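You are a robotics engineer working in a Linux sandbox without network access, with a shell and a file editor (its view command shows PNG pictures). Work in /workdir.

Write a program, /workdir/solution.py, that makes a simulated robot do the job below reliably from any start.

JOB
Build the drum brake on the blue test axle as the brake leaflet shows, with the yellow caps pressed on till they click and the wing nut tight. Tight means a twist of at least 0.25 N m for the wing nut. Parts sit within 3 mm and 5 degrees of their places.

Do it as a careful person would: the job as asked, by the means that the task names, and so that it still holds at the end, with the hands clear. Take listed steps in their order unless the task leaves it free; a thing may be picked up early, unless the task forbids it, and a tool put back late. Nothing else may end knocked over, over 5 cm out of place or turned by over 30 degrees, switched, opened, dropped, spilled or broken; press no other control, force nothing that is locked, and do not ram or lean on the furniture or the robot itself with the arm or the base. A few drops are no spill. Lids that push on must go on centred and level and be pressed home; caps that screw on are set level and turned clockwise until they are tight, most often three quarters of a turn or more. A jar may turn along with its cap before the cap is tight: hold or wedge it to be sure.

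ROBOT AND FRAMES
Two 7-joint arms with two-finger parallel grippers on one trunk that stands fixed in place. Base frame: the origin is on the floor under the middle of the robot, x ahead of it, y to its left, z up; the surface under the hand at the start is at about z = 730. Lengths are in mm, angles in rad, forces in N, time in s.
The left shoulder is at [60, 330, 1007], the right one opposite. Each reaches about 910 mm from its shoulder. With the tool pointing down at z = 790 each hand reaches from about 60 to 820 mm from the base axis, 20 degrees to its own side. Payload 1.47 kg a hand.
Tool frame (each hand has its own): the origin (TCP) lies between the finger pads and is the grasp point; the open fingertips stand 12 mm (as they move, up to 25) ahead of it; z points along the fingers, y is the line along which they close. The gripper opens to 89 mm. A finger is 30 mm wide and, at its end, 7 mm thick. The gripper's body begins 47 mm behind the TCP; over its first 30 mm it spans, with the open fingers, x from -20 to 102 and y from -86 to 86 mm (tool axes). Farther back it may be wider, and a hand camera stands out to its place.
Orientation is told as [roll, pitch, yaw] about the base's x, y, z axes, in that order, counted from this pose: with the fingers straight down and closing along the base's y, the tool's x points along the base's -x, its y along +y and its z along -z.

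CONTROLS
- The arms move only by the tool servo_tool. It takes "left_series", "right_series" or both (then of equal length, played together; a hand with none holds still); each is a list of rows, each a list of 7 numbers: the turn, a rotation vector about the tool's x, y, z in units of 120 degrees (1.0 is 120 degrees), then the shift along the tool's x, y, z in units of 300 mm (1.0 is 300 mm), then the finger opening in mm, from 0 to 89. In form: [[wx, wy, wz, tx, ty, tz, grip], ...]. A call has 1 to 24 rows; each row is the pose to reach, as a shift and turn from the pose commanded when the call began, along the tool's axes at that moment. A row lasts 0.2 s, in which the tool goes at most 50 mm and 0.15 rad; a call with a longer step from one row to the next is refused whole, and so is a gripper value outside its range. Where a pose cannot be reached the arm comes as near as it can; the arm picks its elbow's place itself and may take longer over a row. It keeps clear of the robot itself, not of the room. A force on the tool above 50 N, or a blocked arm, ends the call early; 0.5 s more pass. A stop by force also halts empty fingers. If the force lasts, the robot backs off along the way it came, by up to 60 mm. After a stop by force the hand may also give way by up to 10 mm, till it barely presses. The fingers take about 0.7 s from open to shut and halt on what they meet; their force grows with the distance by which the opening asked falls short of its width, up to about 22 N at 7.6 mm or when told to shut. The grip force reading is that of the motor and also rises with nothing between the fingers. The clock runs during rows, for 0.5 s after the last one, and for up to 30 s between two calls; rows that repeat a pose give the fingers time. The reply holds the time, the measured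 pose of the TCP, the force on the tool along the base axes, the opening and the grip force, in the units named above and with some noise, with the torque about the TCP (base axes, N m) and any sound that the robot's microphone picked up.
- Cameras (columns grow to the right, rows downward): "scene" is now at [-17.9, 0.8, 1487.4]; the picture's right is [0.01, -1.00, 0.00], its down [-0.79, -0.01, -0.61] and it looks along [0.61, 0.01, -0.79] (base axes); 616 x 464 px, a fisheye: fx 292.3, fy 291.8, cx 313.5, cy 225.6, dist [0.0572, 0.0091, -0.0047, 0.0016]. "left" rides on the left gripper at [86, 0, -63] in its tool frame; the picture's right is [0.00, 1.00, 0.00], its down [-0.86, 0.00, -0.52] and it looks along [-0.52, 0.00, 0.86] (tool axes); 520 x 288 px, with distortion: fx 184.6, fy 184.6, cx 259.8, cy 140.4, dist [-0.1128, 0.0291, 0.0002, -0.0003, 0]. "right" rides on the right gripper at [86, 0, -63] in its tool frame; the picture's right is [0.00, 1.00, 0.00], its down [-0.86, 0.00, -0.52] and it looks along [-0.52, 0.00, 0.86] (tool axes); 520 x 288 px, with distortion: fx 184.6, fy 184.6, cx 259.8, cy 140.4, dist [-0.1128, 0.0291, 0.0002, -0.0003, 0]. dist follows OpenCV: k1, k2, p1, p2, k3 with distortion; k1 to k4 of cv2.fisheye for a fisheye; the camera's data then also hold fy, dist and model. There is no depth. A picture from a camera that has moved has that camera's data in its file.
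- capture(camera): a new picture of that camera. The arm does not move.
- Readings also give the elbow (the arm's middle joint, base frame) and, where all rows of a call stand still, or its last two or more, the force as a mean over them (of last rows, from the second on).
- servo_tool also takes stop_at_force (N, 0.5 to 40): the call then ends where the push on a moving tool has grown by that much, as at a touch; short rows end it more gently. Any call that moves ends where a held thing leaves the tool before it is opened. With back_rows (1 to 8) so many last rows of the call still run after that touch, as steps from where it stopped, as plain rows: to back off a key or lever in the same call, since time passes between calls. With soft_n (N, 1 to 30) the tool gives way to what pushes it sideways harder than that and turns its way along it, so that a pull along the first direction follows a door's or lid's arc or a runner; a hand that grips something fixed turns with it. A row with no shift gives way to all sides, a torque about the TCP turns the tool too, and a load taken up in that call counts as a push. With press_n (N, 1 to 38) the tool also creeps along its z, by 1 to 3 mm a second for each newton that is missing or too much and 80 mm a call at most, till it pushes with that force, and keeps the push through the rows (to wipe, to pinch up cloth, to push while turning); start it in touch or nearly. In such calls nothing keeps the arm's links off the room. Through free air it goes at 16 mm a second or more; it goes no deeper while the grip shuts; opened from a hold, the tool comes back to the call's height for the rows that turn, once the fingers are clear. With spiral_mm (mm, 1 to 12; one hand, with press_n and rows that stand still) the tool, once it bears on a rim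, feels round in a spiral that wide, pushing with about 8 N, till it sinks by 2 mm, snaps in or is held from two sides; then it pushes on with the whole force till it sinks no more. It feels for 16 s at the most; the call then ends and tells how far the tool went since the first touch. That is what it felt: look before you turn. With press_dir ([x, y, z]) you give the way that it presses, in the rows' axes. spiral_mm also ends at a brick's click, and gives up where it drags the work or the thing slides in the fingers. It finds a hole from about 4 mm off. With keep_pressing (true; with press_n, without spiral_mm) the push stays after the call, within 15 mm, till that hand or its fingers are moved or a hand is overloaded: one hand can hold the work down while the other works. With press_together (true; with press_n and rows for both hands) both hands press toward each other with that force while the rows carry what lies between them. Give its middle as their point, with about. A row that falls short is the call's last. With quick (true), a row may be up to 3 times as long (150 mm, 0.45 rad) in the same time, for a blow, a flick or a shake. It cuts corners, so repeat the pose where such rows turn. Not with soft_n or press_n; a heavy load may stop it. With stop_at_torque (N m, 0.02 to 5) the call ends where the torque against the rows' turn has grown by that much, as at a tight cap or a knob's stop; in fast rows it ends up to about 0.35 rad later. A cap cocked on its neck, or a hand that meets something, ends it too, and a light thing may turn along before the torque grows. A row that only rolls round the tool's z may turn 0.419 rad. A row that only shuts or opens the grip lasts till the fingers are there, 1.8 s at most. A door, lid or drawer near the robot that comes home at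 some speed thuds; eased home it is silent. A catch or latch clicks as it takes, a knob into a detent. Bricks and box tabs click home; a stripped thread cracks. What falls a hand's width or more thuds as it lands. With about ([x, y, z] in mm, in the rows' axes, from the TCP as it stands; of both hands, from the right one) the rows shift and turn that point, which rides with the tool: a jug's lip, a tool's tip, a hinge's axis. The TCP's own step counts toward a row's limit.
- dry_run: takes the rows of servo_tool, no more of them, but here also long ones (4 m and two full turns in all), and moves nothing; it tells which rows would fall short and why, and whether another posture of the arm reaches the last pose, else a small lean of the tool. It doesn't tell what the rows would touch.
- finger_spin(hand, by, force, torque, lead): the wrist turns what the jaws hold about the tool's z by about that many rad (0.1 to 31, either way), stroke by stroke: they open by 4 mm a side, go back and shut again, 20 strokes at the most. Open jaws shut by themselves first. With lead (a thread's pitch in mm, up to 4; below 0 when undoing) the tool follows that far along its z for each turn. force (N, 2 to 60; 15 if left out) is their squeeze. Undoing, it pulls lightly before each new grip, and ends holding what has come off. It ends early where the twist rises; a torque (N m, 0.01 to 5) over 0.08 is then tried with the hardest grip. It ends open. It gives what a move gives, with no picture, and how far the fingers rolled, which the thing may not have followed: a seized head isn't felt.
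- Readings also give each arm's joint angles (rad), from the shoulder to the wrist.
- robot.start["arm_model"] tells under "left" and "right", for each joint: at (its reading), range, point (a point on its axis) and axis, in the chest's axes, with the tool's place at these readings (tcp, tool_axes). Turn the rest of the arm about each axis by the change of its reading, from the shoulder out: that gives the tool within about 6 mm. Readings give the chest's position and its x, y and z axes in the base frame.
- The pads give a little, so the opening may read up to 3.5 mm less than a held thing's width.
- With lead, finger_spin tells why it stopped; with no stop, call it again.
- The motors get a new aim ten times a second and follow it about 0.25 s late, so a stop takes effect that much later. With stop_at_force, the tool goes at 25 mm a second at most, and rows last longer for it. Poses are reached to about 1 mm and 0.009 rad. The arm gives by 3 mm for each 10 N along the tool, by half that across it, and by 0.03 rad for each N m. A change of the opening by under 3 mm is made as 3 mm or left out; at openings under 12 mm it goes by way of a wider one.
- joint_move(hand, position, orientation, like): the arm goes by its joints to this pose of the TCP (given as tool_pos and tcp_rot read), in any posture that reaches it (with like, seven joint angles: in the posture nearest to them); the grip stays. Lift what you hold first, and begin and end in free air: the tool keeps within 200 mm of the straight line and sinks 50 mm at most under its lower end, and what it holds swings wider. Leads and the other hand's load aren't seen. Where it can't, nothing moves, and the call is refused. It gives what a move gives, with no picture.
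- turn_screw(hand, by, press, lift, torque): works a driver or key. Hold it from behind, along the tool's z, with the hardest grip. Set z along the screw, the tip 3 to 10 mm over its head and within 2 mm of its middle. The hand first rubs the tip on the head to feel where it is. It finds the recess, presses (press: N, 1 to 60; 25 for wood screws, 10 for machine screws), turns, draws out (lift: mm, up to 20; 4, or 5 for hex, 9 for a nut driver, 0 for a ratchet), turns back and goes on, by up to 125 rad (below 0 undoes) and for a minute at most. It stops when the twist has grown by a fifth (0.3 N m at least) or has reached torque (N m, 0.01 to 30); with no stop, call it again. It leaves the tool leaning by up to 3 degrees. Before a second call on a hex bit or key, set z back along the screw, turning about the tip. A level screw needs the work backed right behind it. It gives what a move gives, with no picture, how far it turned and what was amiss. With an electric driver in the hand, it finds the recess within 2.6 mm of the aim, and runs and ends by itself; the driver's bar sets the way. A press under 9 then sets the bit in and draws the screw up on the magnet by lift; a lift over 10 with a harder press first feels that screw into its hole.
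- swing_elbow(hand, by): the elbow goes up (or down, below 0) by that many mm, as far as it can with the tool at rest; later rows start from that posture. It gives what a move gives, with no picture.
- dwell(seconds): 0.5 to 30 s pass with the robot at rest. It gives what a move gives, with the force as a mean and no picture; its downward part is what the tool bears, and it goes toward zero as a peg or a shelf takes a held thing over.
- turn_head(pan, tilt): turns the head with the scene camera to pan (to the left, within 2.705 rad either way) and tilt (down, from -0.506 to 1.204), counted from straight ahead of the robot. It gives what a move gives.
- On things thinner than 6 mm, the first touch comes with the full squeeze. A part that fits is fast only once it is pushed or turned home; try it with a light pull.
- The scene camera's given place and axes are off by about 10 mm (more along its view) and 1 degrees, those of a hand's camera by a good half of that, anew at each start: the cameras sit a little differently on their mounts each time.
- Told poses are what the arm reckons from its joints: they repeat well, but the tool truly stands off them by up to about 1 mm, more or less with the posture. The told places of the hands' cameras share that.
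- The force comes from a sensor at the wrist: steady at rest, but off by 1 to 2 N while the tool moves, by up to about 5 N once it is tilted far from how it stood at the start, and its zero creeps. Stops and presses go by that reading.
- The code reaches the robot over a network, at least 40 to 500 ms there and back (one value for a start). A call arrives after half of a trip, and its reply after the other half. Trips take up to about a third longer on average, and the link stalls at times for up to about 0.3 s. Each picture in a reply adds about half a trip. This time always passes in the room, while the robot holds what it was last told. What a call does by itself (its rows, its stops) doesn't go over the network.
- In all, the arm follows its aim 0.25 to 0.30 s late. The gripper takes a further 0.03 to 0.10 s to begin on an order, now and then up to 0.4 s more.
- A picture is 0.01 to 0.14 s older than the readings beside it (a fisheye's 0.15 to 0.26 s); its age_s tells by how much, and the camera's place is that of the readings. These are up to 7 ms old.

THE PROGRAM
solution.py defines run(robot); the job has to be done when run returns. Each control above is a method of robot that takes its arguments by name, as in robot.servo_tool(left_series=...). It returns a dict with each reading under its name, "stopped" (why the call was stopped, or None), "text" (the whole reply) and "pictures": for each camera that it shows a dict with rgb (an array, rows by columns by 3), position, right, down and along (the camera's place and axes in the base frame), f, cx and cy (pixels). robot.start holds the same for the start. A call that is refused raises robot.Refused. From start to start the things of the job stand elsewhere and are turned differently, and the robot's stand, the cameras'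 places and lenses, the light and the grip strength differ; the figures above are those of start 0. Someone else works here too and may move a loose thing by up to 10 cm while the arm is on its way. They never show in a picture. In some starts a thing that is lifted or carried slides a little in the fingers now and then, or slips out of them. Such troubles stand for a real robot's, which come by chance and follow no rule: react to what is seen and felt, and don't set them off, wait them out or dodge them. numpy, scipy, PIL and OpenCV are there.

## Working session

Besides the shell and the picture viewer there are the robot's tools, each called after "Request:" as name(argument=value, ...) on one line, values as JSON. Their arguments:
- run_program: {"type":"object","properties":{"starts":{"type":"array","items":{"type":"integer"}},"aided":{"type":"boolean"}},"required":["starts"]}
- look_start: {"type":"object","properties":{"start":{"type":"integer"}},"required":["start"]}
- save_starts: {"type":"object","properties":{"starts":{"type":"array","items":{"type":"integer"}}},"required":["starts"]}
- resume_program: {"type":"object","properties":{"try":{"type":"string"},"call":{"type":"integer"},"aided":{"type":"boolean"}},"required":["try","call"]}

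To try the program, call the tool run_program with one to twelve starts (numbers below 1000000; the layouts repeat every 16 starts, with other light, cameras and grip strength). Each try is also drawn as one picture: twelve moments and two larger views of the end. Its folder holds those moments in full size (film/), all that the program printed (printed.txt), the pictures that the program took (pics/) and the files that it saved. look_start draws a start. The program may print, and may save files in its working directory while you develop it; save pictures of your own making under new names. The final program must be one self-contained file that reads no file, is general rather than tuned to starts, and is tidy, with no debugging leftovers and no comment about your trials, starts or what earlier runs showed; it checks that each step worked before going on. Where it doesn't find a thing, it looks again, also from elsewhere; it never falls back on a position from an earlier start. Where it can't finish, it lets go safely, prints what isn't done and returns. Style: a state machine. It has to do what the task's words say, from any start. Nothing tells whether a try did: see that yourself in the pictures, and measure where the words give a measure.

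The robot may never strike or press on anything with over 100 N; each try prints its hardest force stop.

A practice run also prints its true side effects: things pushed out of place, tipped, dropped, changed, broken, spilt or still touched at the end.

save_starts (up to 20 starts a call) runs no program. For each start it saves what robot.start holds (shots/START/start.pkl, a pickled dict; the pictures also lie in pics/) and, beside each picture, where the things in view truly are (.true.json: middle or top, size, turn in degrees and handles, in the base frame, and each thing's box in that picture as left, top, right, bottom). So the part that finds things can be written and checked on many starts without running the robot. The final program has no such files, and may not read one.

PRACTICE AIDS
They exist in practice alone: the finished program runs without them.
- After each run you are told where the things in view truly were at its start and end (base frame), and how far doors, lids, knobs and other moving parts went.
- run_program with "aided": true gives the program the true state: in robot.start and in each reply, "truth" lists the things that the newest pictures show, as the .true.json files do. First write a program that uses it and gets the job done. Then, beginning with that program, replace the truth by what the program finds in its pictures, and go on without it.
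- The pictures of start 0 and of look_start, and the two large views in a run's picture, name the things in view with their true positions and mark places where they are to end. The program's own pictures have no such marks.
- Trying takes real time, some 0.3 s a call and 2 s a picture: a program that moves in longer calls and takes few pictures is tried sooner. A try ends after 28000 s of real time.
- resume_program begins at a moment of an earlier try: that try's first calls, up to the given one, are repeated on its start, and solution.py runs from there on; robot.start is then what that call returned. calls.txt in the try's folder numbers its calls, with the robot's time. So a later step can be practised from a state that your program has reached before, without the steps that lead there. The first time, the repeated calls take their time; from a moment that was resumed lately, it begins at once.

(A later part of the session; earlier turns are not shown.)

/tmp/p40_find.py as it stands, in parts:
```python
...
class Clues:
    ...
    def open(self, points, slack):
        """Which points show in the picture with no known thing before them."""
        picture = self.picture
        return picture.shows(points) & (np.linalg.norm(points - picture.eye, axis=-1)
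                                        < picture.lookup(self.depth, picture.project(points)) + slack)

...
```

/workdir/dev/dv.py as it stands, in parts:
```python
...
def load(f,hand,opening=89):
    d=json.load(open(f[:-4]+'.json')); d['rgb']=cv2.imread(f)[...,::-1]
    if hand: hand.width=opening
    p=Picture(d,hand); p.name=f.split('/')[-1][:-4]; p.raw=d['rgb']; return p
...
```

```bash
cd /workdir; md5sum solution.py; ls runs | tail -12; ls runs/048_start501 runs/048_start503
```

```text
8cb3064895c3276403fd1abb6dc9f302  solution.py
047_start441
047_start442
047_start443
047_start444
047_start445
047_start446
047_start447
048_start500
048_start501
048_start502
048_start503
048_start504
runs/048_start501:
calls.txt
film
film.png
pics
printed.txt
solution.py

runs/048_start503:
calls.txt
film
film.png
pics
printed.txt
solution.py
```

View /workdir/runs/048_start501/film.png

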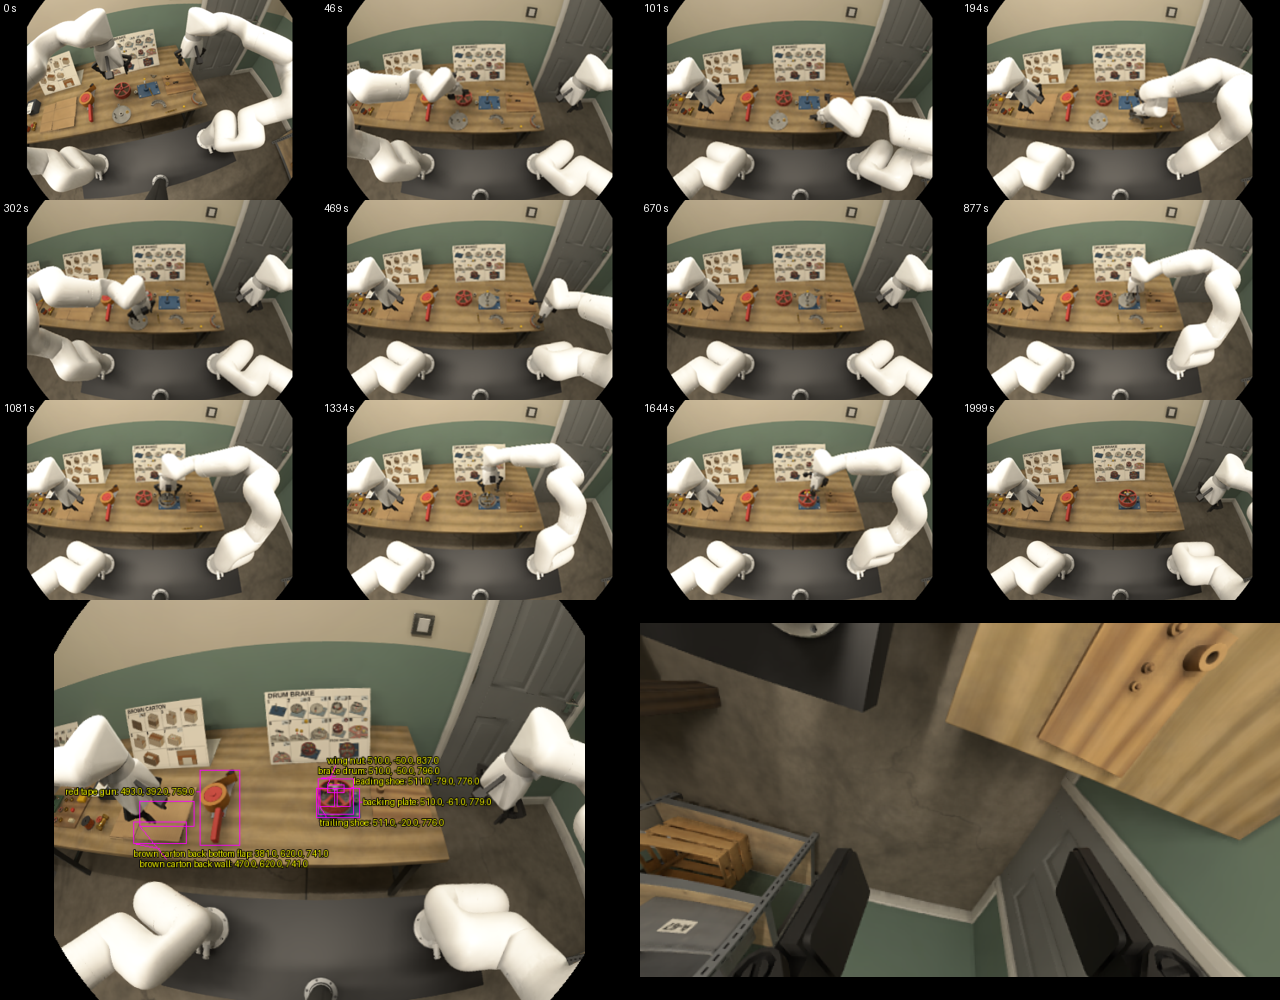

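View /workdir/runs/048_start503/film.png

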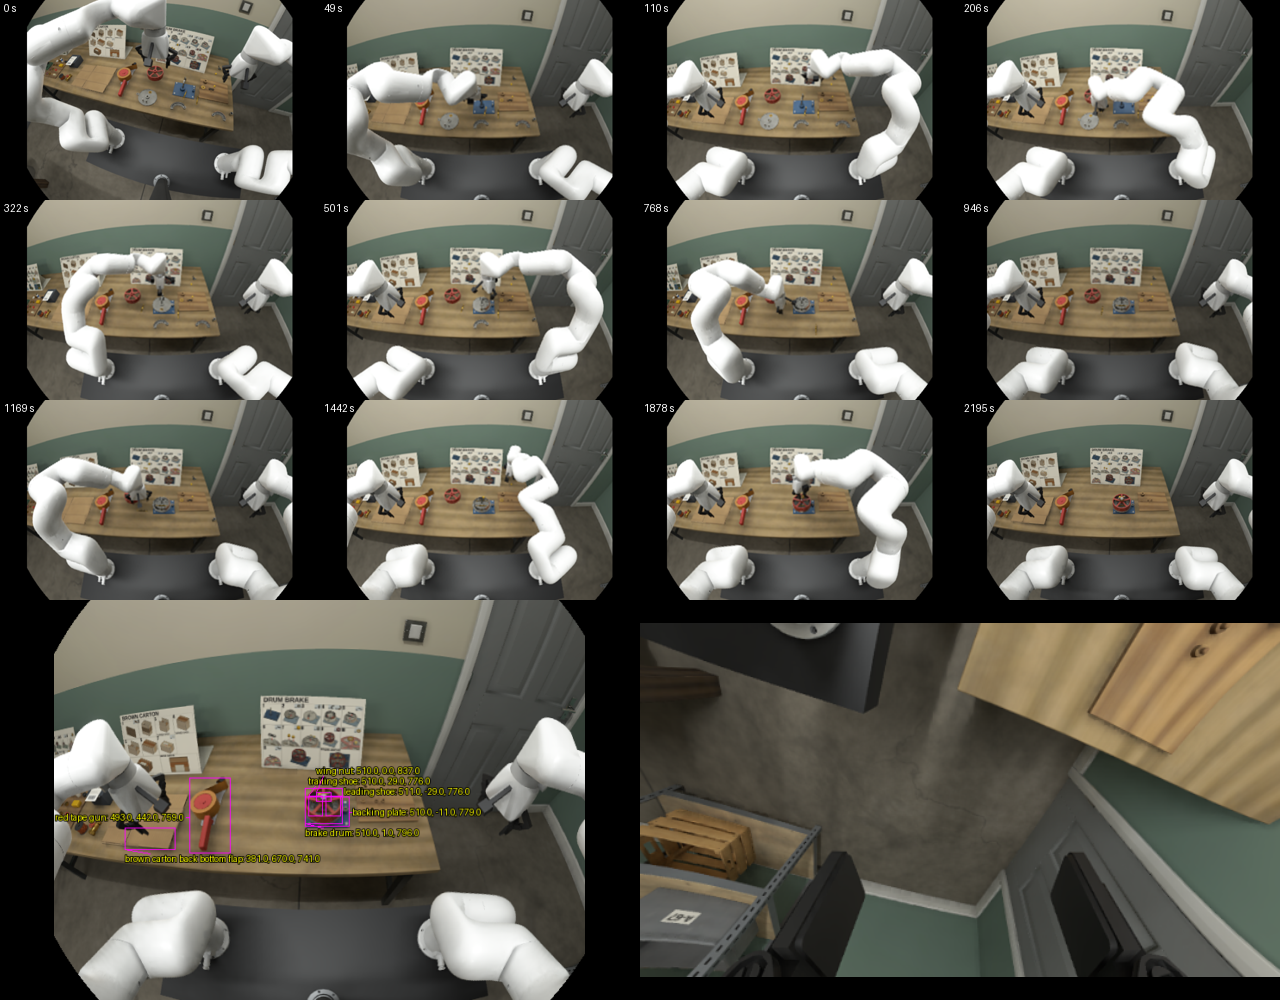

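```bash
cd /workdir; for s in 501 503; do echo == $s; cat runs/048_start$s/printed.txt | head -40; ls runs/048_start$s/pics | grep png | wc -l; ls runs/048_start$s/pics | grep png | tail -50 | tr '\n' ' '; done; head -5 runs/048_start501/calls.txt; cat runs/048_start501/pics/$(ls runs/048_start501/pics | grep json | tail -5 | head -1)
```

```text
== 501
plate fitted
cam fitted
the leading shoe slipped out
pick: the fingers met something
leading shoe fitted
trailing shoe fitted
spring fitted
spring fitted
link fitted
cap fitted
cap fitted
sleeve fitted
drum fitted
washer fitted
wing nut tightened to 0.47 N m
nut fitted
280
775_right.png 778_right.png 781_right.png 784_right.png 788_right.png 791_right.png 794_right.png 797_right.png 801_right.png 804_right.png 807_right.png 819_right.png 835_right.png 838_right.png 842_right.png 845_right.png 848_right.png 851_right.png 855_right.png 858_right.png 861_right.png 865_right.png 868_right.png 871_right.png 882_right.png 896_right.png 899_right.png 902_right.png 906_right.png 909_right.png 912_right.png 915_right.png 918_right.png 921_right.png 925_right.png 928_right.png 931_right.png 942_right.png 954_right.png 958_right.png 961_right.png 964_right.png 967_right.png 971_right.png 981_right.png 984_right.png 987_right.png 991_right.png 994_right.png 997_right.png == 503
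plate fitted
cam fitted
leading shoe fitted
trailing shoe fitted
pick: the fingers stopped at 67.2 mm
spring fitted
drop_on: the spring has shifted in the fingers
drop_on: the spring has shifted in the fingers
spring fitted
link fitted
cap fitted
cap fitted
sleeve fitted
drum fitted
washer fitted
wing nut tightened to 0.59 N m
nut fitted
317
755_left.png 773_left.png 776_left.png 779_left.png 782_left.png 785_left.png 788_left.png 792_left.png 795_left.png 799_left.png 812_left.png 823_left.png 826_left.png 829_left.png 832_left.png 836_left.png 839_left.png 842_left.png 845_left.png 848_left.png 860_left.png 870_left.png 873_left.png 877_left.png 882_right.png 885_right.png 888_right.png 892_right.png 895_right.png 898_right.png 909_right.png 923_right.png 927_right.png 930_right.png 933_right.png 936_right.png 939_right.png 942_right.png 945_right.png 948_right.png 951_right.png 954_right.png 957_right.png 960_right.png 965_right.png 968_right.png 971_right.png 982_right.png 996_right.png 999_right.png 1 0.1 s dry_run
2 3.6 s servo_tool
3 3.7 s dry_run
4 7.2 s servo_tool
5 8.5 s turn_head
{"position": [574.7, -17.5, 943.6], "right": [0.9659, -0.2587, 0.0016], "down": [-0.2225, -0.8275, 0.5155], "along": [-0.1321, -0.4983, -0.8569], "f": 184.6, "cx": 259.8, "cy": 140.4, "fy": 184.6, "dist": [-0.1128, 0.0291, 0.0002, -0.0003, 0], "model": "radial", "age_s": 0.051}
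```

```bash
cd /workdir; cat > dev/inner.py <<'EOF'
import sys, json, glob, os, numpy as np, cv2
def sheet(run, ax, ay):
    out=[]
    fs=sorted(glob.glob(f'/workdir/runs/{run}/pics/*.json'), key=lambda f:int(os.path.basename(f).split('_')[0]))
    for f in fs:
        if 'scene' in f or 'true' in f: continue
        c=json.load(open(f))
        p=np.array([ax,ay,785.])-np.array(c['position'])
        z=p@np.array(c['along'])
        if z<60: continue
        u=p@np.array(c['right'])/z; v=p@np.array(c['down'])/z
        d=np.linalg.norm(p)
        if abs(u)>0.6 or abs(v)>0.4 or d>210: continue
        r2=u*u+v*v; k=1+c['dist'][0]*r2+c['dist'][1]*r2*r2
        px,py=c['cx']+c['f']*u*k, c['cy']+c['f']*v*k
        im=cv2.imread(f.replace('.json','.png'))
        h=int(c['f']*72/z)
        crop=cv2.getRectSubPix(im,(2*h,2*h),(px,py))
        hsv=cv2.cvtColor(crop,cv2.COLOR_BGR2HSV)
        red=(((hsv[...,0]<7)|(hsv[...,0]>172))&(hsv[...,1]>130)).mean()
        out.append((os.path.basename(f)[:-5],crop,red))
    keep=[o for o in out if o[2]<0.06]
    last=keep[-12:]
    tiles=[]
    for n,c,r in last[::2][-4:]+[out[-1]]:
        t=cv2.resize(c,(320,320),interpolation=cv2.INTER_CUBIC)
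        cv2.putText(t,run[4:]+' '+n,(4,16),0,0.5,(0,255,255),1)
        tiles.append(t)
    while len(tiles)<5: tiles.append(np.zeros((320,320,3),np.uint8))
    return np.hstack(tiles)
rows=[]
for a in sys.argv[1:]:
    run,ax,ay=a.split(',')
    rows.append(sheet(run,float(ax),float(ay)))
cv2.imwrite('/workdir/dev/inner.png',np.vstack(rows))
EOF
python3 dev/inner.py 048_start501,510,-50 048_start503,510,0
```

```text
(no output)
```

View /workdir/dev/inner.png

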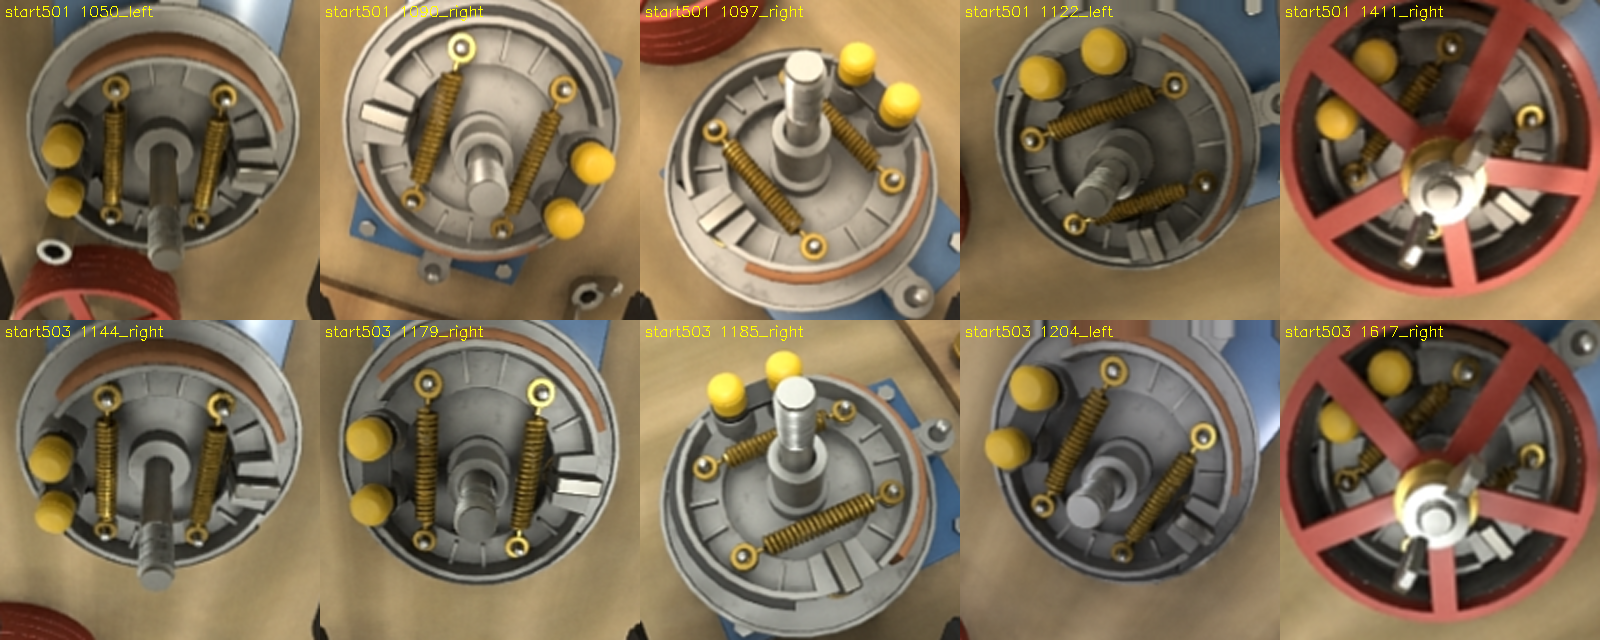

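Request:
run_program(starts=[505,506,507,508,509])

```text
start 505: the program ran to its end; ended at 1565 s after 1201 calls; force stops 0; side effects: none; picture: runs/049_start505/film.png
truly, at the start (base frame, mm): backing plate middle [517.0, 316.0, 749.0], turned -93.0 degrees; brake cam middle [770.0, -172.0, 752.0], turned -143.0 degrees; leading shoe middle [481.0, -108.0, 741.0], turned 69.0 degrees; trailing shoe middle [484.0, 192.0, 741.0], turned -94.0 degrees; return spring middle [589.0, -168.0, 745.0], turned -101.0 degrees; return spring middle [579.0, 83.0, 743.0], turned -97.0 degrees; link plate middle [648.0, -97.0, 749.0], turned -89.0 degrees; axle sleeve middle [716.0, 114.0, 744.0], turned -23.0 degrees; brake drum middle [697.0, 369.0, 756.0], turned -97.0 degrees; axle washer middle [646.0, -34.0, 749.0], turned -89.0 degrees; pin cap middle [753.0, 54.0, 736.0], turned 108.0 degrees; pin cap middle [697.0, 39.0, 736.0], turned -116.0 degrees; wing nut middle [465.0, -20.0, 742.0], turned 47.0 degrees; brake parts board middle [648.0, -122.0, 747.0], turned -89.0 degrees
truly, at the end (base frame, mm): backing plate middle [610.0, 89.0, 779.0], turned -90.0 degrees; brake cam middle [568.0, 100.0, 767.0], turned -91.0 degrees; leading shoe middle [611.0, 71.0, 776.0], turned -90.0 degrees; trailing shoe middle [611.0, 129.0, 776.0], turned -90.0 degrees; return spring middle [631.0, 100.0, 780.0], turned -90.0 degrees; return spring middle [589.0, 100.0, 780.0], turned -90.0 degrees; link plate middle [651.0, 100.0, 788.0], turned -91.0 degrees; axle sleeve middle [610.0, 100.0, 790.0], turned -27.0 degrees; brake drum middle [610.0, 101.0, 796.0], turned -90.0 degrees; axle washer middle [610.0, 101.0, 823.0], turned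 -74.0 degrees; pin cap middle [651.0, 113.0, 796.0], turned 67.0 degrees; pin cap middle [652.0, 87.0, 796.0], turned -115.0 degrees; wing nut middle [610.0, 100.0, 837.0], turned 48.0 degrees; red tape gun middle [593.0, 542.0, 759.0], turned 5.0 degrees
truly, parts that move: brown carton right bottom flap turns from 90 (shut) to 0 (open) degrees: -0 at the start, -0 to -0 on the way, -0 at the end; brown carton back bottom flap turns from 90 (shut) to 0 (open) degrees: 0 at the start, 0 to 0 on the way, 0 at the end; brown carton right wall turns from 90 (shut) to 0 (open) degrees: 2 at the start, 2 to 2 on the way, 2 at the end; brown carton right top flap turns from 90 (shut) to 0 (open) degrees: -0 at the start, -0 to -0 on the way, -0 at the end; brown carton back wall turns from 90 (shut) to 0 (open) degrees: 178 at the start, 178 to 178 on the way, 178 at the end; brown carton back top flap turns from 90 (shut) to 0 (open) degrees: 0 at the start, 0 to 0 on the way, 0 at the end
plate fitted
cam fitted
leading shoe fitted
trailing shoe fitted
spring fitted
spring fitted
link fitted
cap fitted
cap fitted
sleeve fitted
the drum slipped out
drum fitted
washer fitted
wing nut tightened to 0.57 N m
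nut fitted

start 506: the program ran to its end; ended at 2090 s after 1238 calls; force stops 0; side effects: none; picture: runs/049_start506/film.png
truly, at the start (base frame, mm): backing plate middle [465.0, 197.0, 749.0], turned 82.0 degrees; brake cam middle [586.0, 98.0, 740.0], turned -38.0 degrees; leading shoe middle [404.0, 27.0, 741.0], turned -30.0 degrees; trailing shoe middle [407.0, -252.0, 741.0], turned 178.0 degrees; return spring middle [409.0, -123.0, 735.0], turned 142.0 degrees; return spring middle [491.0, -110.0, 735.0], turned 122.0 degrees; link plate middle [610.0, -210.0, 749.0], turned -90.0 degrees; axle sleeve middle [670.0, -95.0, 741.0], turned 1.0 degrees; brake drum middle [641.0, 158.0, 756.0], turned -178.0 degrees; axle washer middle [610.0, -147.0, 749.0], turned -90.0 degrees; pin cap middle [637.0, -72.0, 736.0], turned -153.0 degrees; pin cap middle [708.0, 68.0, 736.0], turned -101.0 degrees; wing nut middle [482.0, -334.0, 742.0], turned 170.0 degrees; brake parts board middle [610.0, -235.0, 747.0], turned -90.0 degrees
truly, at the end (base frame, mm): backing plate middle [560.0, -11.0, 779.0], turned -90.0 degrees; brake cam middle [518.0, 0.0, 767.0], turned 90.0 degrees; leading shoe middle [561.0, -29.0, 776.0], turned -90.0 degrees; trailing shoe middle [561.0, 29.0, 776.0], turned -90.0 degrees; return spring middle [581.0, 0.0, 780.0], turned 90.0 degrees; return spring middle [538.0, 0.0, 780.0], turned 89.0 degrees; link plate middle [602.0, 0.0, 788.0], turned -90.0 degrees; axle sleeve middle [561.0, 0.0, 790.0], turned -36.0 degrees; brake drum middle [561.0, 0.0, 796.0], turned -162.0 degrees; axle washer middle [560.0, 0.0, 823.0], turned -74.0 degrees; pin cap middle [602.0, -13.0, 796.0], turned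 -155.0 degrees; pin cap middle [602.0, 13.0, 796.0], turned -115.0 degrees; wing nut middle [560.0, 0.0, 837.0], turned -84.0 degrees; red tape gun middle [543.0, 442.0, 759.0], turned 5.0 degrees; brown carton back bottom flap middle [431.0, 670.0, 741.0], turned to 0.0 degrees (shut 90.0, open 0.0); brown carton back wall middle [520.0, 670.0, 741.0], turned to 178.0 degrees (shut 90.0, open 0.0)
truly, parts that move: brown carton back bottom flap turns from 90 (shut) to 0 (open) degrees: 0 at the start, 0 to 0 on the way, 0 at the end; brown carton right wall turns from 90 (shut) to 0 (open) degrees: 2 at the start, 2 to 2 on the way, 2 at the end; brown carton right bottom flap turns from 90 (shut) to 0 (open) degrees: -0 at the start, -0 to -0 on the way, -0 at the end; brown carton back wall turns from 90 (shut) to 0 (open) degrees: 178 at the start, 178 to 178 on the way, 178 at the end; brown carton right top flap turns from 90 (shut) to 0 (open) degrees: -0 at the start, -0 to -0 on the way, -0 at the end
plate fitted
cam fitted
leading shoe fitted
trailing shoe fitted
spring fitted
spring fitted
link fitted
cap fitted
cap fitted
sleeve fitted
drum fitted
washer fitted
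wing nut tightened to 0.54 N m
nut fitted

start 507: the program ran to its end; ended at 2476 s after 1394 calls; force stops 0; side effects: none; picture: runs/049_start507/film.png
truly, at the start (base frame, mm): backing plate middle [407.0, 333.0, 749.0], turned -111.0 degrees; brake cam middle [650.0, 175.0, 752.0], turned -176.0 degrees; leading shoe middle [318.0, -231.0, 741.0], turned 170.0 degrees; trailing shoe middle [397.0, 149.0, 741.0], turned -30.0 degrees; return spring middle [557.0, 108.0, 743.0], turned -141.0 degrees; return spring middle [374.0, 27.0, 735.0], turned 44.0 degrees; link plate middle [516.0, -128.0, 749.0], turned -94.0 degrees; axle sleeve middle [441.0, -8.0, 744.0], turned 94.0 degrees; brake drum middle [620.0, 281.0, 756.0], turned 3.0 degrees; axle washer middle [521.0, -65.0, 749.0], turned -94.0 degrees; pin cap middle [590.0, -241.0, 746.0], turned -157.0 degrees; pin cap middle [383.0, -255.0, 736.0], turned 142.0 degrees; wing nut middle [343.0, -109.0, 742.0], turned 157.0 degrees; brake parts board middle [514.0, -153.0, 747.0], turned -94.0 degrees
truly, at the end (base frame, mm): backing plate middle [510.0, 89.0, 779.0], turned -89.0 degrees; brake cam middle [468.0, 99.0, 767.0], turned 91.0 degrees; leading shoe middle [511.0, 71.0, 776.0], turned -89.0 degrees; trailing shoe middle [509.0, 129.0, 776.0], turned -89.0 degrees; return spring middle [488.0, 99.0, 780.0], turned -89.0 degrees; return spring middle [532.0, 100.0, 780.0], turned 91.0 degrees; link plate middle [551.0, 101.0, 788.0], turned -89.0 degrees; brake drum middle [510.0, 100.0, 796.0], turned -17.0 degrees; axle washer middle [510.0, 100.0, 823.0], turned -77.0 degrees; pin cap middle [552.0, 88.0, 796.0], turned -141.0 degrees; pin cap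 middle [551.0, 114.0, 796.0], turned 173.0 degrees; wing nut middle [510.0, 100.0, 837.0], turned -68.0 degrees; red tape gun middle [493.0, 542.0, 759.0], turned 5.0 degrees; brown carton back bottom flap middle [381.0, 770.0, 741.0], turned to 0.0 degrees (shut 90.0, open 0.0)
truly, parts that move: brown carton right bottom flap turns from 90 (shut) to 0 (open) degrees: -0 at the start, -0 to -0 on the way, -0 at the end; brown carton back bottom flap turns from 90 (shut) to 0 (open) degrees: 0 at the start, 0 to 0 on the way, 0 at the end; brown carton back wall turns from 90 (shut) to 0 (open) degrees: 178 at the start, 178 to 178 on the way, 178 at the end; brown carton right wall turns from 90 (shut) to 0 (open) degrees: 2 at the start, 2 to 2 on the way, 2 at the end; brown carton right top flap turns from 90 (shut) to 0 (open) degrees: -0 at the start, -0 to -0 on the way, -0 at the end; light switch rocker turns from -7 (shut) to 7 (open) degrees: 7 at the start, 7 to 7 on the way, 7 at the end
plate fitted
cam fitted
the leading shoe slipped out
the leading shoe slipped out
pick: the fingers met something
leading shoe fitted
the trailing shoe slipped out
trailing shoe fitted
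spring fitted
spring fitted
link fitted
pick: the fingers stopped at 0.0 mm
cap fitted
cap fitted
sleeve fitted
drum fitted
washer fitted
wing nut tightened to 0.52 N m
nut fitted

start 508: the program ran to its end; ended at 4434 s after 2590 calls; force stops 0; side effects: none; picture: runs/049_start508/film.png
truly, at the start (base frame, mm): backing plate middle [433.0, 225.0, 749.0], turned -107.0 degrees; brake cam middle [721.0, 27.0, 752.0], turned 93.0 degrees; leading shoe middle [452.0, -343.0, 741.0], turned -131.0 degrees; trailing shoe middle [471.0, -204.0, 741.0], turned 29.0 degrees; return spring middle [429.0, -67.0, 735.0], turned -130.0 degrees; return spring middle [549.0, -196.0, 745.0], turned 102.0 degrees; link plate middle [630.0, -196.0, 749.0], turned -85.0 degrees; axle sleeve middle [397.0, 17.0, 744.0], turned -64.0 degrees; brake drum middle [609.0, 170.0, 756.0], turned 86.0 degrees; axle washer middle [624.0, -134.0, 749.0], turned -85.0 degrees; pin cap middle [563.0, -374.0, 736.0], turned 45.0 degrees; pin cap middle [666.0, -24.0, 736.0], turned 115.0 degrees; wing nut middle [573.0, -47.0, 750.0], turned -57.0 degrees; brake parts board middle [632.0, -221.0, 747.0], turned -85.0 degrees; red tape gun middle [543.0, 442.0, 759.0], turned 5.0 degrees
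truly, at the end (base frame, mm): backing plate middle [560.0, -11.0, 779.0], turned -90.0 degrees; brake cam middle [518.0, 1.0, 767.0], turned 90.0 degrees; leading shoe middle [560.0, -28.0, 776.0], turned -91.0 degrees; trailing shoe middle [560.0, 30.0, 776.0], turned -90.0 degrees; return spring middle [538.0, 1.0, 780.0], turned -91.0 degrees; link plate middle [601.0, 0.0, 788.0], turned -90.0 degrees; axle sleeve middle [560.0, 1.0, 790.0], turned -81.0 degrees; brake drum middle [560.0, 0.0, 796.0], turned 55.0 degrees; axle washer middle [624.0, -134.0, 749.0], turned -85.0 degrees; pin cap middle [602.0, 13.0, 796.0], turned 98.0 degrees; pin cap middle [602.0, -13.0, 796.0], turned 117.0 degrees; wing nut middle [445.0, 84.0, 742.0], turned -23.0 degrees; red tape gun middle [543.0, 442.0, 759.0], turned 5.0 degrees; brown carton back bottom flap middle [431.0, 670.0, 741.0], turned to 0.0 degrees (shut 90.0, open 0.0); brown carton back wall middle [520.0, 670.0, 741.0], turned to 178.0 degrees (shut 90.0, open 0.0)
truly, parts that move: brown carton right bottom flap turns from 90 (shut) to 0 (open) degrees: -0 at the start, -0 to -0 on the way, -0 at the end; brown carton back bottom flap turns from 90 (shut) to 0 (open) degrees: 0 at the start, 0 to 0 on the way, 0 at the end; brown carton right wall turns from 90 (shut) to 0 (open) degrees: 2 at the start, 2 to 2 on the way, 2 at the end; brown carton back wall turns from 90 (shut) to 0 (open) degrees: 178 at the start, 178 to 178 on the way, 178 at the end; brown carton right top flap turns from 90 (shut) to 0 (open) degrees: -0 at the start, -0 to -0 on the way, -0 at the end
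plate fitted
the cam slipped out
cam fitted
the leading shoe slipped out
leading shoe fitted
trailing shoe fitted
spring fitted
spring fitted
link fitted
cap fitted
cap fitted
sleeve fitted
the drum slipped out
not done: drum, washer, nut

start 509: the program ran to its end; ended at 1809 s after 1259 calls; force stops 0; side effects: none; picture: runs/049_start509/film.png
truly, at the start (base frame, mm): backing plate middle [364.0, 216.0, 749.0], turned 51.0 degrees; brake cam middle [482.0, -289.0, 762.0], turned -92.0 degrees; leading shoe middle [346.0, -290.0, 741.0], turned 80.0 degrees; trailing shoe middle [315.0, -18.0, 741.0], turned -26.0 degrees; return spring middle [583.0, -311.0, 745.0], turned 49.0 degrees; return spring middle [609.0, -226.0, 740.0], turned 119.0 degrees; link plate middle [510.0, -210.0, 749.0], turned -90.0 degrees; axle sleeve middle [422.0, -359.0, 744.0], turned 63.0 degrees; brake drum middle [562.0, 150.0, 756.0], turned 95.0 degrees; axle washer middle [510.0, -147.0, 749.0], turned -90.0 degrees; pin cap middle [472.0, -242.0, 746.0], turned 2.0 degrees; pin cap middle [464.0, -50.0, 744.0], turned 112.0 degrees; wing nut middle [335.0, -159.0, 742.0], turned -100.0 degrees; brake leaflet middle [752.0, -31.0, 863.0], turned -91.0 degrees; brake parts board middle [510.0, -235.0, 747.0], turned -90.0 degrees; red tape gun middle [443.0, 442.0, 759.0], turned 5.0 degrees
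truly, at the end (base frame, mm): backing plate middle [460.0, -11.0, 779.0], turned -90.0 degrees; brake cam middle [417.0, 0.0, 767.0], turned -90.0 degrees; leading shoe middle [460.0, -28.0, 776.0], turned -90.0 degrees; trailing shoe middle [460.0, 30.0, 776.0], turned -90.0 degrees; return spring middle [482.0, 1.0, 780.0], turned 90.0 degrees; return spring middle [437.0, 1.0, 780.0], turned 90.0 degrees; link plate middle [501.0, 1.0, 788.0], turned -90.0 degrees; axle sleeve middle [460.0, 0.0, 790.0], turned 107.0 degrees; brake drum middle [460.0, 1.0, 796.0], turned 54.0 degrees; axle washer middle [460.0, 0.0, 823.0], turned -75.0 degrees; pin cap middle [501.0, 13.0, 796.0], turned 31.0 degrees; pin cap middle [502.0, -13.0, 796.0], turned 113.0 degrees; wing nut middle [460.0, 0.0, 837.0], turned 111.0 degrees; red tape gun middle [443.0, 442.0, 759.0], turned 5.0 degrees; brown carton back bottom flap middle [331.0, 670.0, 741.0], turned to 0.0 degrees (shut 90.0, open 0.0); brown carton back wall middle [420.0, 670.0, 741.0], turned to 178.0 degrees (shut 90.0, open 0.0)
truly, parts that move: brown carton right bottom flap turns from 90 (shut) to 0 (open) degrees: -0 at the start, -0 to -0 on the way, -0 at the end; brown carton back bottom flap turns from 90 (shut) to 0 (open) degrees: 0 at the start, 0 to 0 on the way, 0 at the end; brown carton back wall turns from 90 (shut) to 0 (open) degrees: 178 at the start, 178 to 178 on the way, 178 at the end; brown carton right wall turns from 90 (shut) to 0 (open) degrees: 2 at the start, 2 to 2 on the way, 2 at the end; brown carton right top flap turns from 90 (shut) to 0 (open) degrees: -0 at the start, -0 to -0 on the way, -0 at the end; brown carton back top flap turns from 90 (shut) to 0 (open) degrees: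 0 at the start, 0 to 0 on the way, 0 at the end
plate fitted
cam fitted
leading shoe fitted
trailing shoe fitted
spring fitted
spring fitted
link fitted
cap fitted
cap fitted
sleeve fitted
drum fitted
washer fitted
wing nut tightened to 0.48 N m
nut fitted
```

```bash
cd /workdir; wc -l runs/049_start508/calls.txt; ls runs/049_start508/pics | grep png | sort -n | tail -330 | tr '\n' ' '; nproc; free -m
```

```text
2590 runs/049_start508/calls.txt
954_right.png 958_right.png 961_right.png 964_right.png 968_right.png 971_right.png 974_right.png 986_right.png 1001_right.png 1004_right.png 1007_right.png 1010_right.png 1013_right.png 1016_right.png 1019_right.png 1022_right.png 1025_right.png 1029_right.png 1032_right.png 1035_right.png 1048_right.png 1065_right.png 1068_right.png 1071_right.png 1078_left.png 1081_left.png 1084_left.png 1088_left.png 1091_left.png 1094_left.png 1098_left.png 1101_left.png 1104_left.png 1119_left.png 1133_left.png 1136_left.png 1139_left.png 1142_left.png 1145_left.png 1148_left.png 1152_left.png 1155_left.png 1158_left.png 1174_left.png 1187_left.png 1190_left.png 1193_left.png 1197_left.png 1200_left.png 1203_left.png 1207_left.png 1210_left.png 1213_left.png 1229_left.png 1243_left.png 1246_left.png 1249_left.png 1253_left.png 1256_left.png 1259_left.png 1263_left.png 1266_left.png 1269_left.png 1281_left.png 1297_left.png 1300_left.png 1303_left.png 1306_left.png 1309_left.png 1312_left.png 1316_left.png 1319_left.png 1322_left.png 1335_left.png 1348_left.png 1351_left.png 1354_left.png 1359_left.png 1362_left.png 1365_left.png 1369_left.png 1372_left.png 1375_left.png 1391_left.png 1394_left.png 1397_left.png 1400_left.png 1403_left.png 1406_left.png 1409_left.png 1412_left.png 1415_left.png 1418_left.png 1422_left.png 1425_left.png 1428_left.png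 1441_left.png 1454_left.png 1457_left.png 1460_left.png 1464_left.png 1467_left.png 1470_left.png 1474_left.png 1477_left.png 1480_left.png 1492_left.png 1505_left.png 1508_left.png 1511_left.png 1515_left.png 1518_left.png 1521_left.png 1525_left.png 1528_left.png 1531_left.png 1543_left.png 1557_left.png 1560_left.png 1563_left.png 1567_left.png 1570_left.png 1573_left.png 1577_left.png 1580_left.png 1583_left.png 1597_left.png 1612_left.png 1615_left.png 1618_left.png 1621_left.png 1625_left.png 1628_left.png 1632_left.png 1635_left.png 1638_left.png 1650_left.png 1663_left.png 1666_left.png 1669_left.png 1673_left.png 1677_left.png 1681_left.png 1685_left.png 1688_left.png 1691_left.png 1703_left.png 1717_left.png 1720_left.png 1723_left.png 1727_left.png 1731_left.png 1734_left.png 1738_left.png 1741_left.png 1744_left.png 1756_left.png 1771_left.png 1774_left.png 1777_left.png 1780_left.png 1783_left.png 1786_left.png 1790_left.png 1793_left.png 1796_left.png 1808_left.png 1821_left.png 1824_left.png 1827_left.png 1830_left.png 1833_left.png 1836_left.png 1840_left.png 1843_left.png 1846_left.png 1858_left.png 1878_left.png 1881_left.png 1884_left.png 1887_left.png 1890_left.png 1893_left.png 1897_left.png 1900_left.png 1903_left.png 1915_left.png 1930_left.png 1933_left.png 1936_left.png 1939_left.png 1942_left.png 1945_left.png 1949_left.png 1952_left.png 1955_left.png 1969_left.png 1982_left.png 1985_left.png 1988_left.png 1991_left.png 1994_left.png 1997_left.png 2001_left.png 2004_left.png 2007_left.png 2022_left.png 2035_left.png 2038_left.png 2041_left.png 2044_left.png 2047_left.png 2050_left.png 2054_left.png 2057_left.png 2060_left.png 2072_left.png 2086_left.png 2089_left.png 2092_left.png 2095_left.png 2098_left.png 2101_left.png 2105_left.png 2108_left.png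 2111_left.png 2125_left.png 2140_left.png 2143_left.png 2146_left.png 2149_left.png 2152_left.png 2155_left.png 2159_left.png 2162_left.png 2165_left.png 2177_left.png 2191_left.png 2194_left.png 2197_left.png 2200_left.png 2203_left.png 2206_left.png 2210_left.png 2213_left.png 2216_left.png 2228_left.png 2247_left.png 2250_left.png 2253_left.png 2256_left.png 2259_left.png 2262_left.png 2266_left.png 2269_left.png 2272_left.png 2284_left.png 2299_left.png 2302_left.png 2305_left.png 2308_left.png 2311_left.png 2314_left.png 2318_left.png 2321_left.png 2324_left.png 2336_left.png 2350_left.png 2353_left.png 2356_left.png 2359_left.png 2362_left.png 2365_left.png 2369_left.png 2372_left.png 2375_left.png 2387_left.png 2403_left.png 2406_left.png 2409_left.png 2413_left.png 2416_left.png 2419_left.png 2423_left.png 2426_left.png 2429_left.png 2441_left.png 2455_left.png 2458_left.png 2461_left.png 2464_left.png 2467_left.png 2470_left.png 2474_left.png 2477_left.png 2480_left.png 2494_left.png 2508_left.png 2511_left.png 2514_left.png 2517_left.png 2520_left.png 2523_left.png 2527_left.png 2530_left.png 2533_left.png 2545_left.png 2560_left.png 2563_left.png 2566_left.png 2569_left.png 2572_left.png 2575_left.png 2579_left.png 2582_left.png 2585_left.png 2597_left.png 2611_left.png 2614_left.png 2618_left.png 2621_left.png 2624_left.png 2627_left.png 2631_left.png 2634_left.png 2637_left.png 2649_left.png 2662_left.png 2665_left.png 2668_left.png 2
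               total        used        free      shared  buff/cache   available
Mem:            3984         337        3654          13         233        3647
Swap:              0           0           0
```

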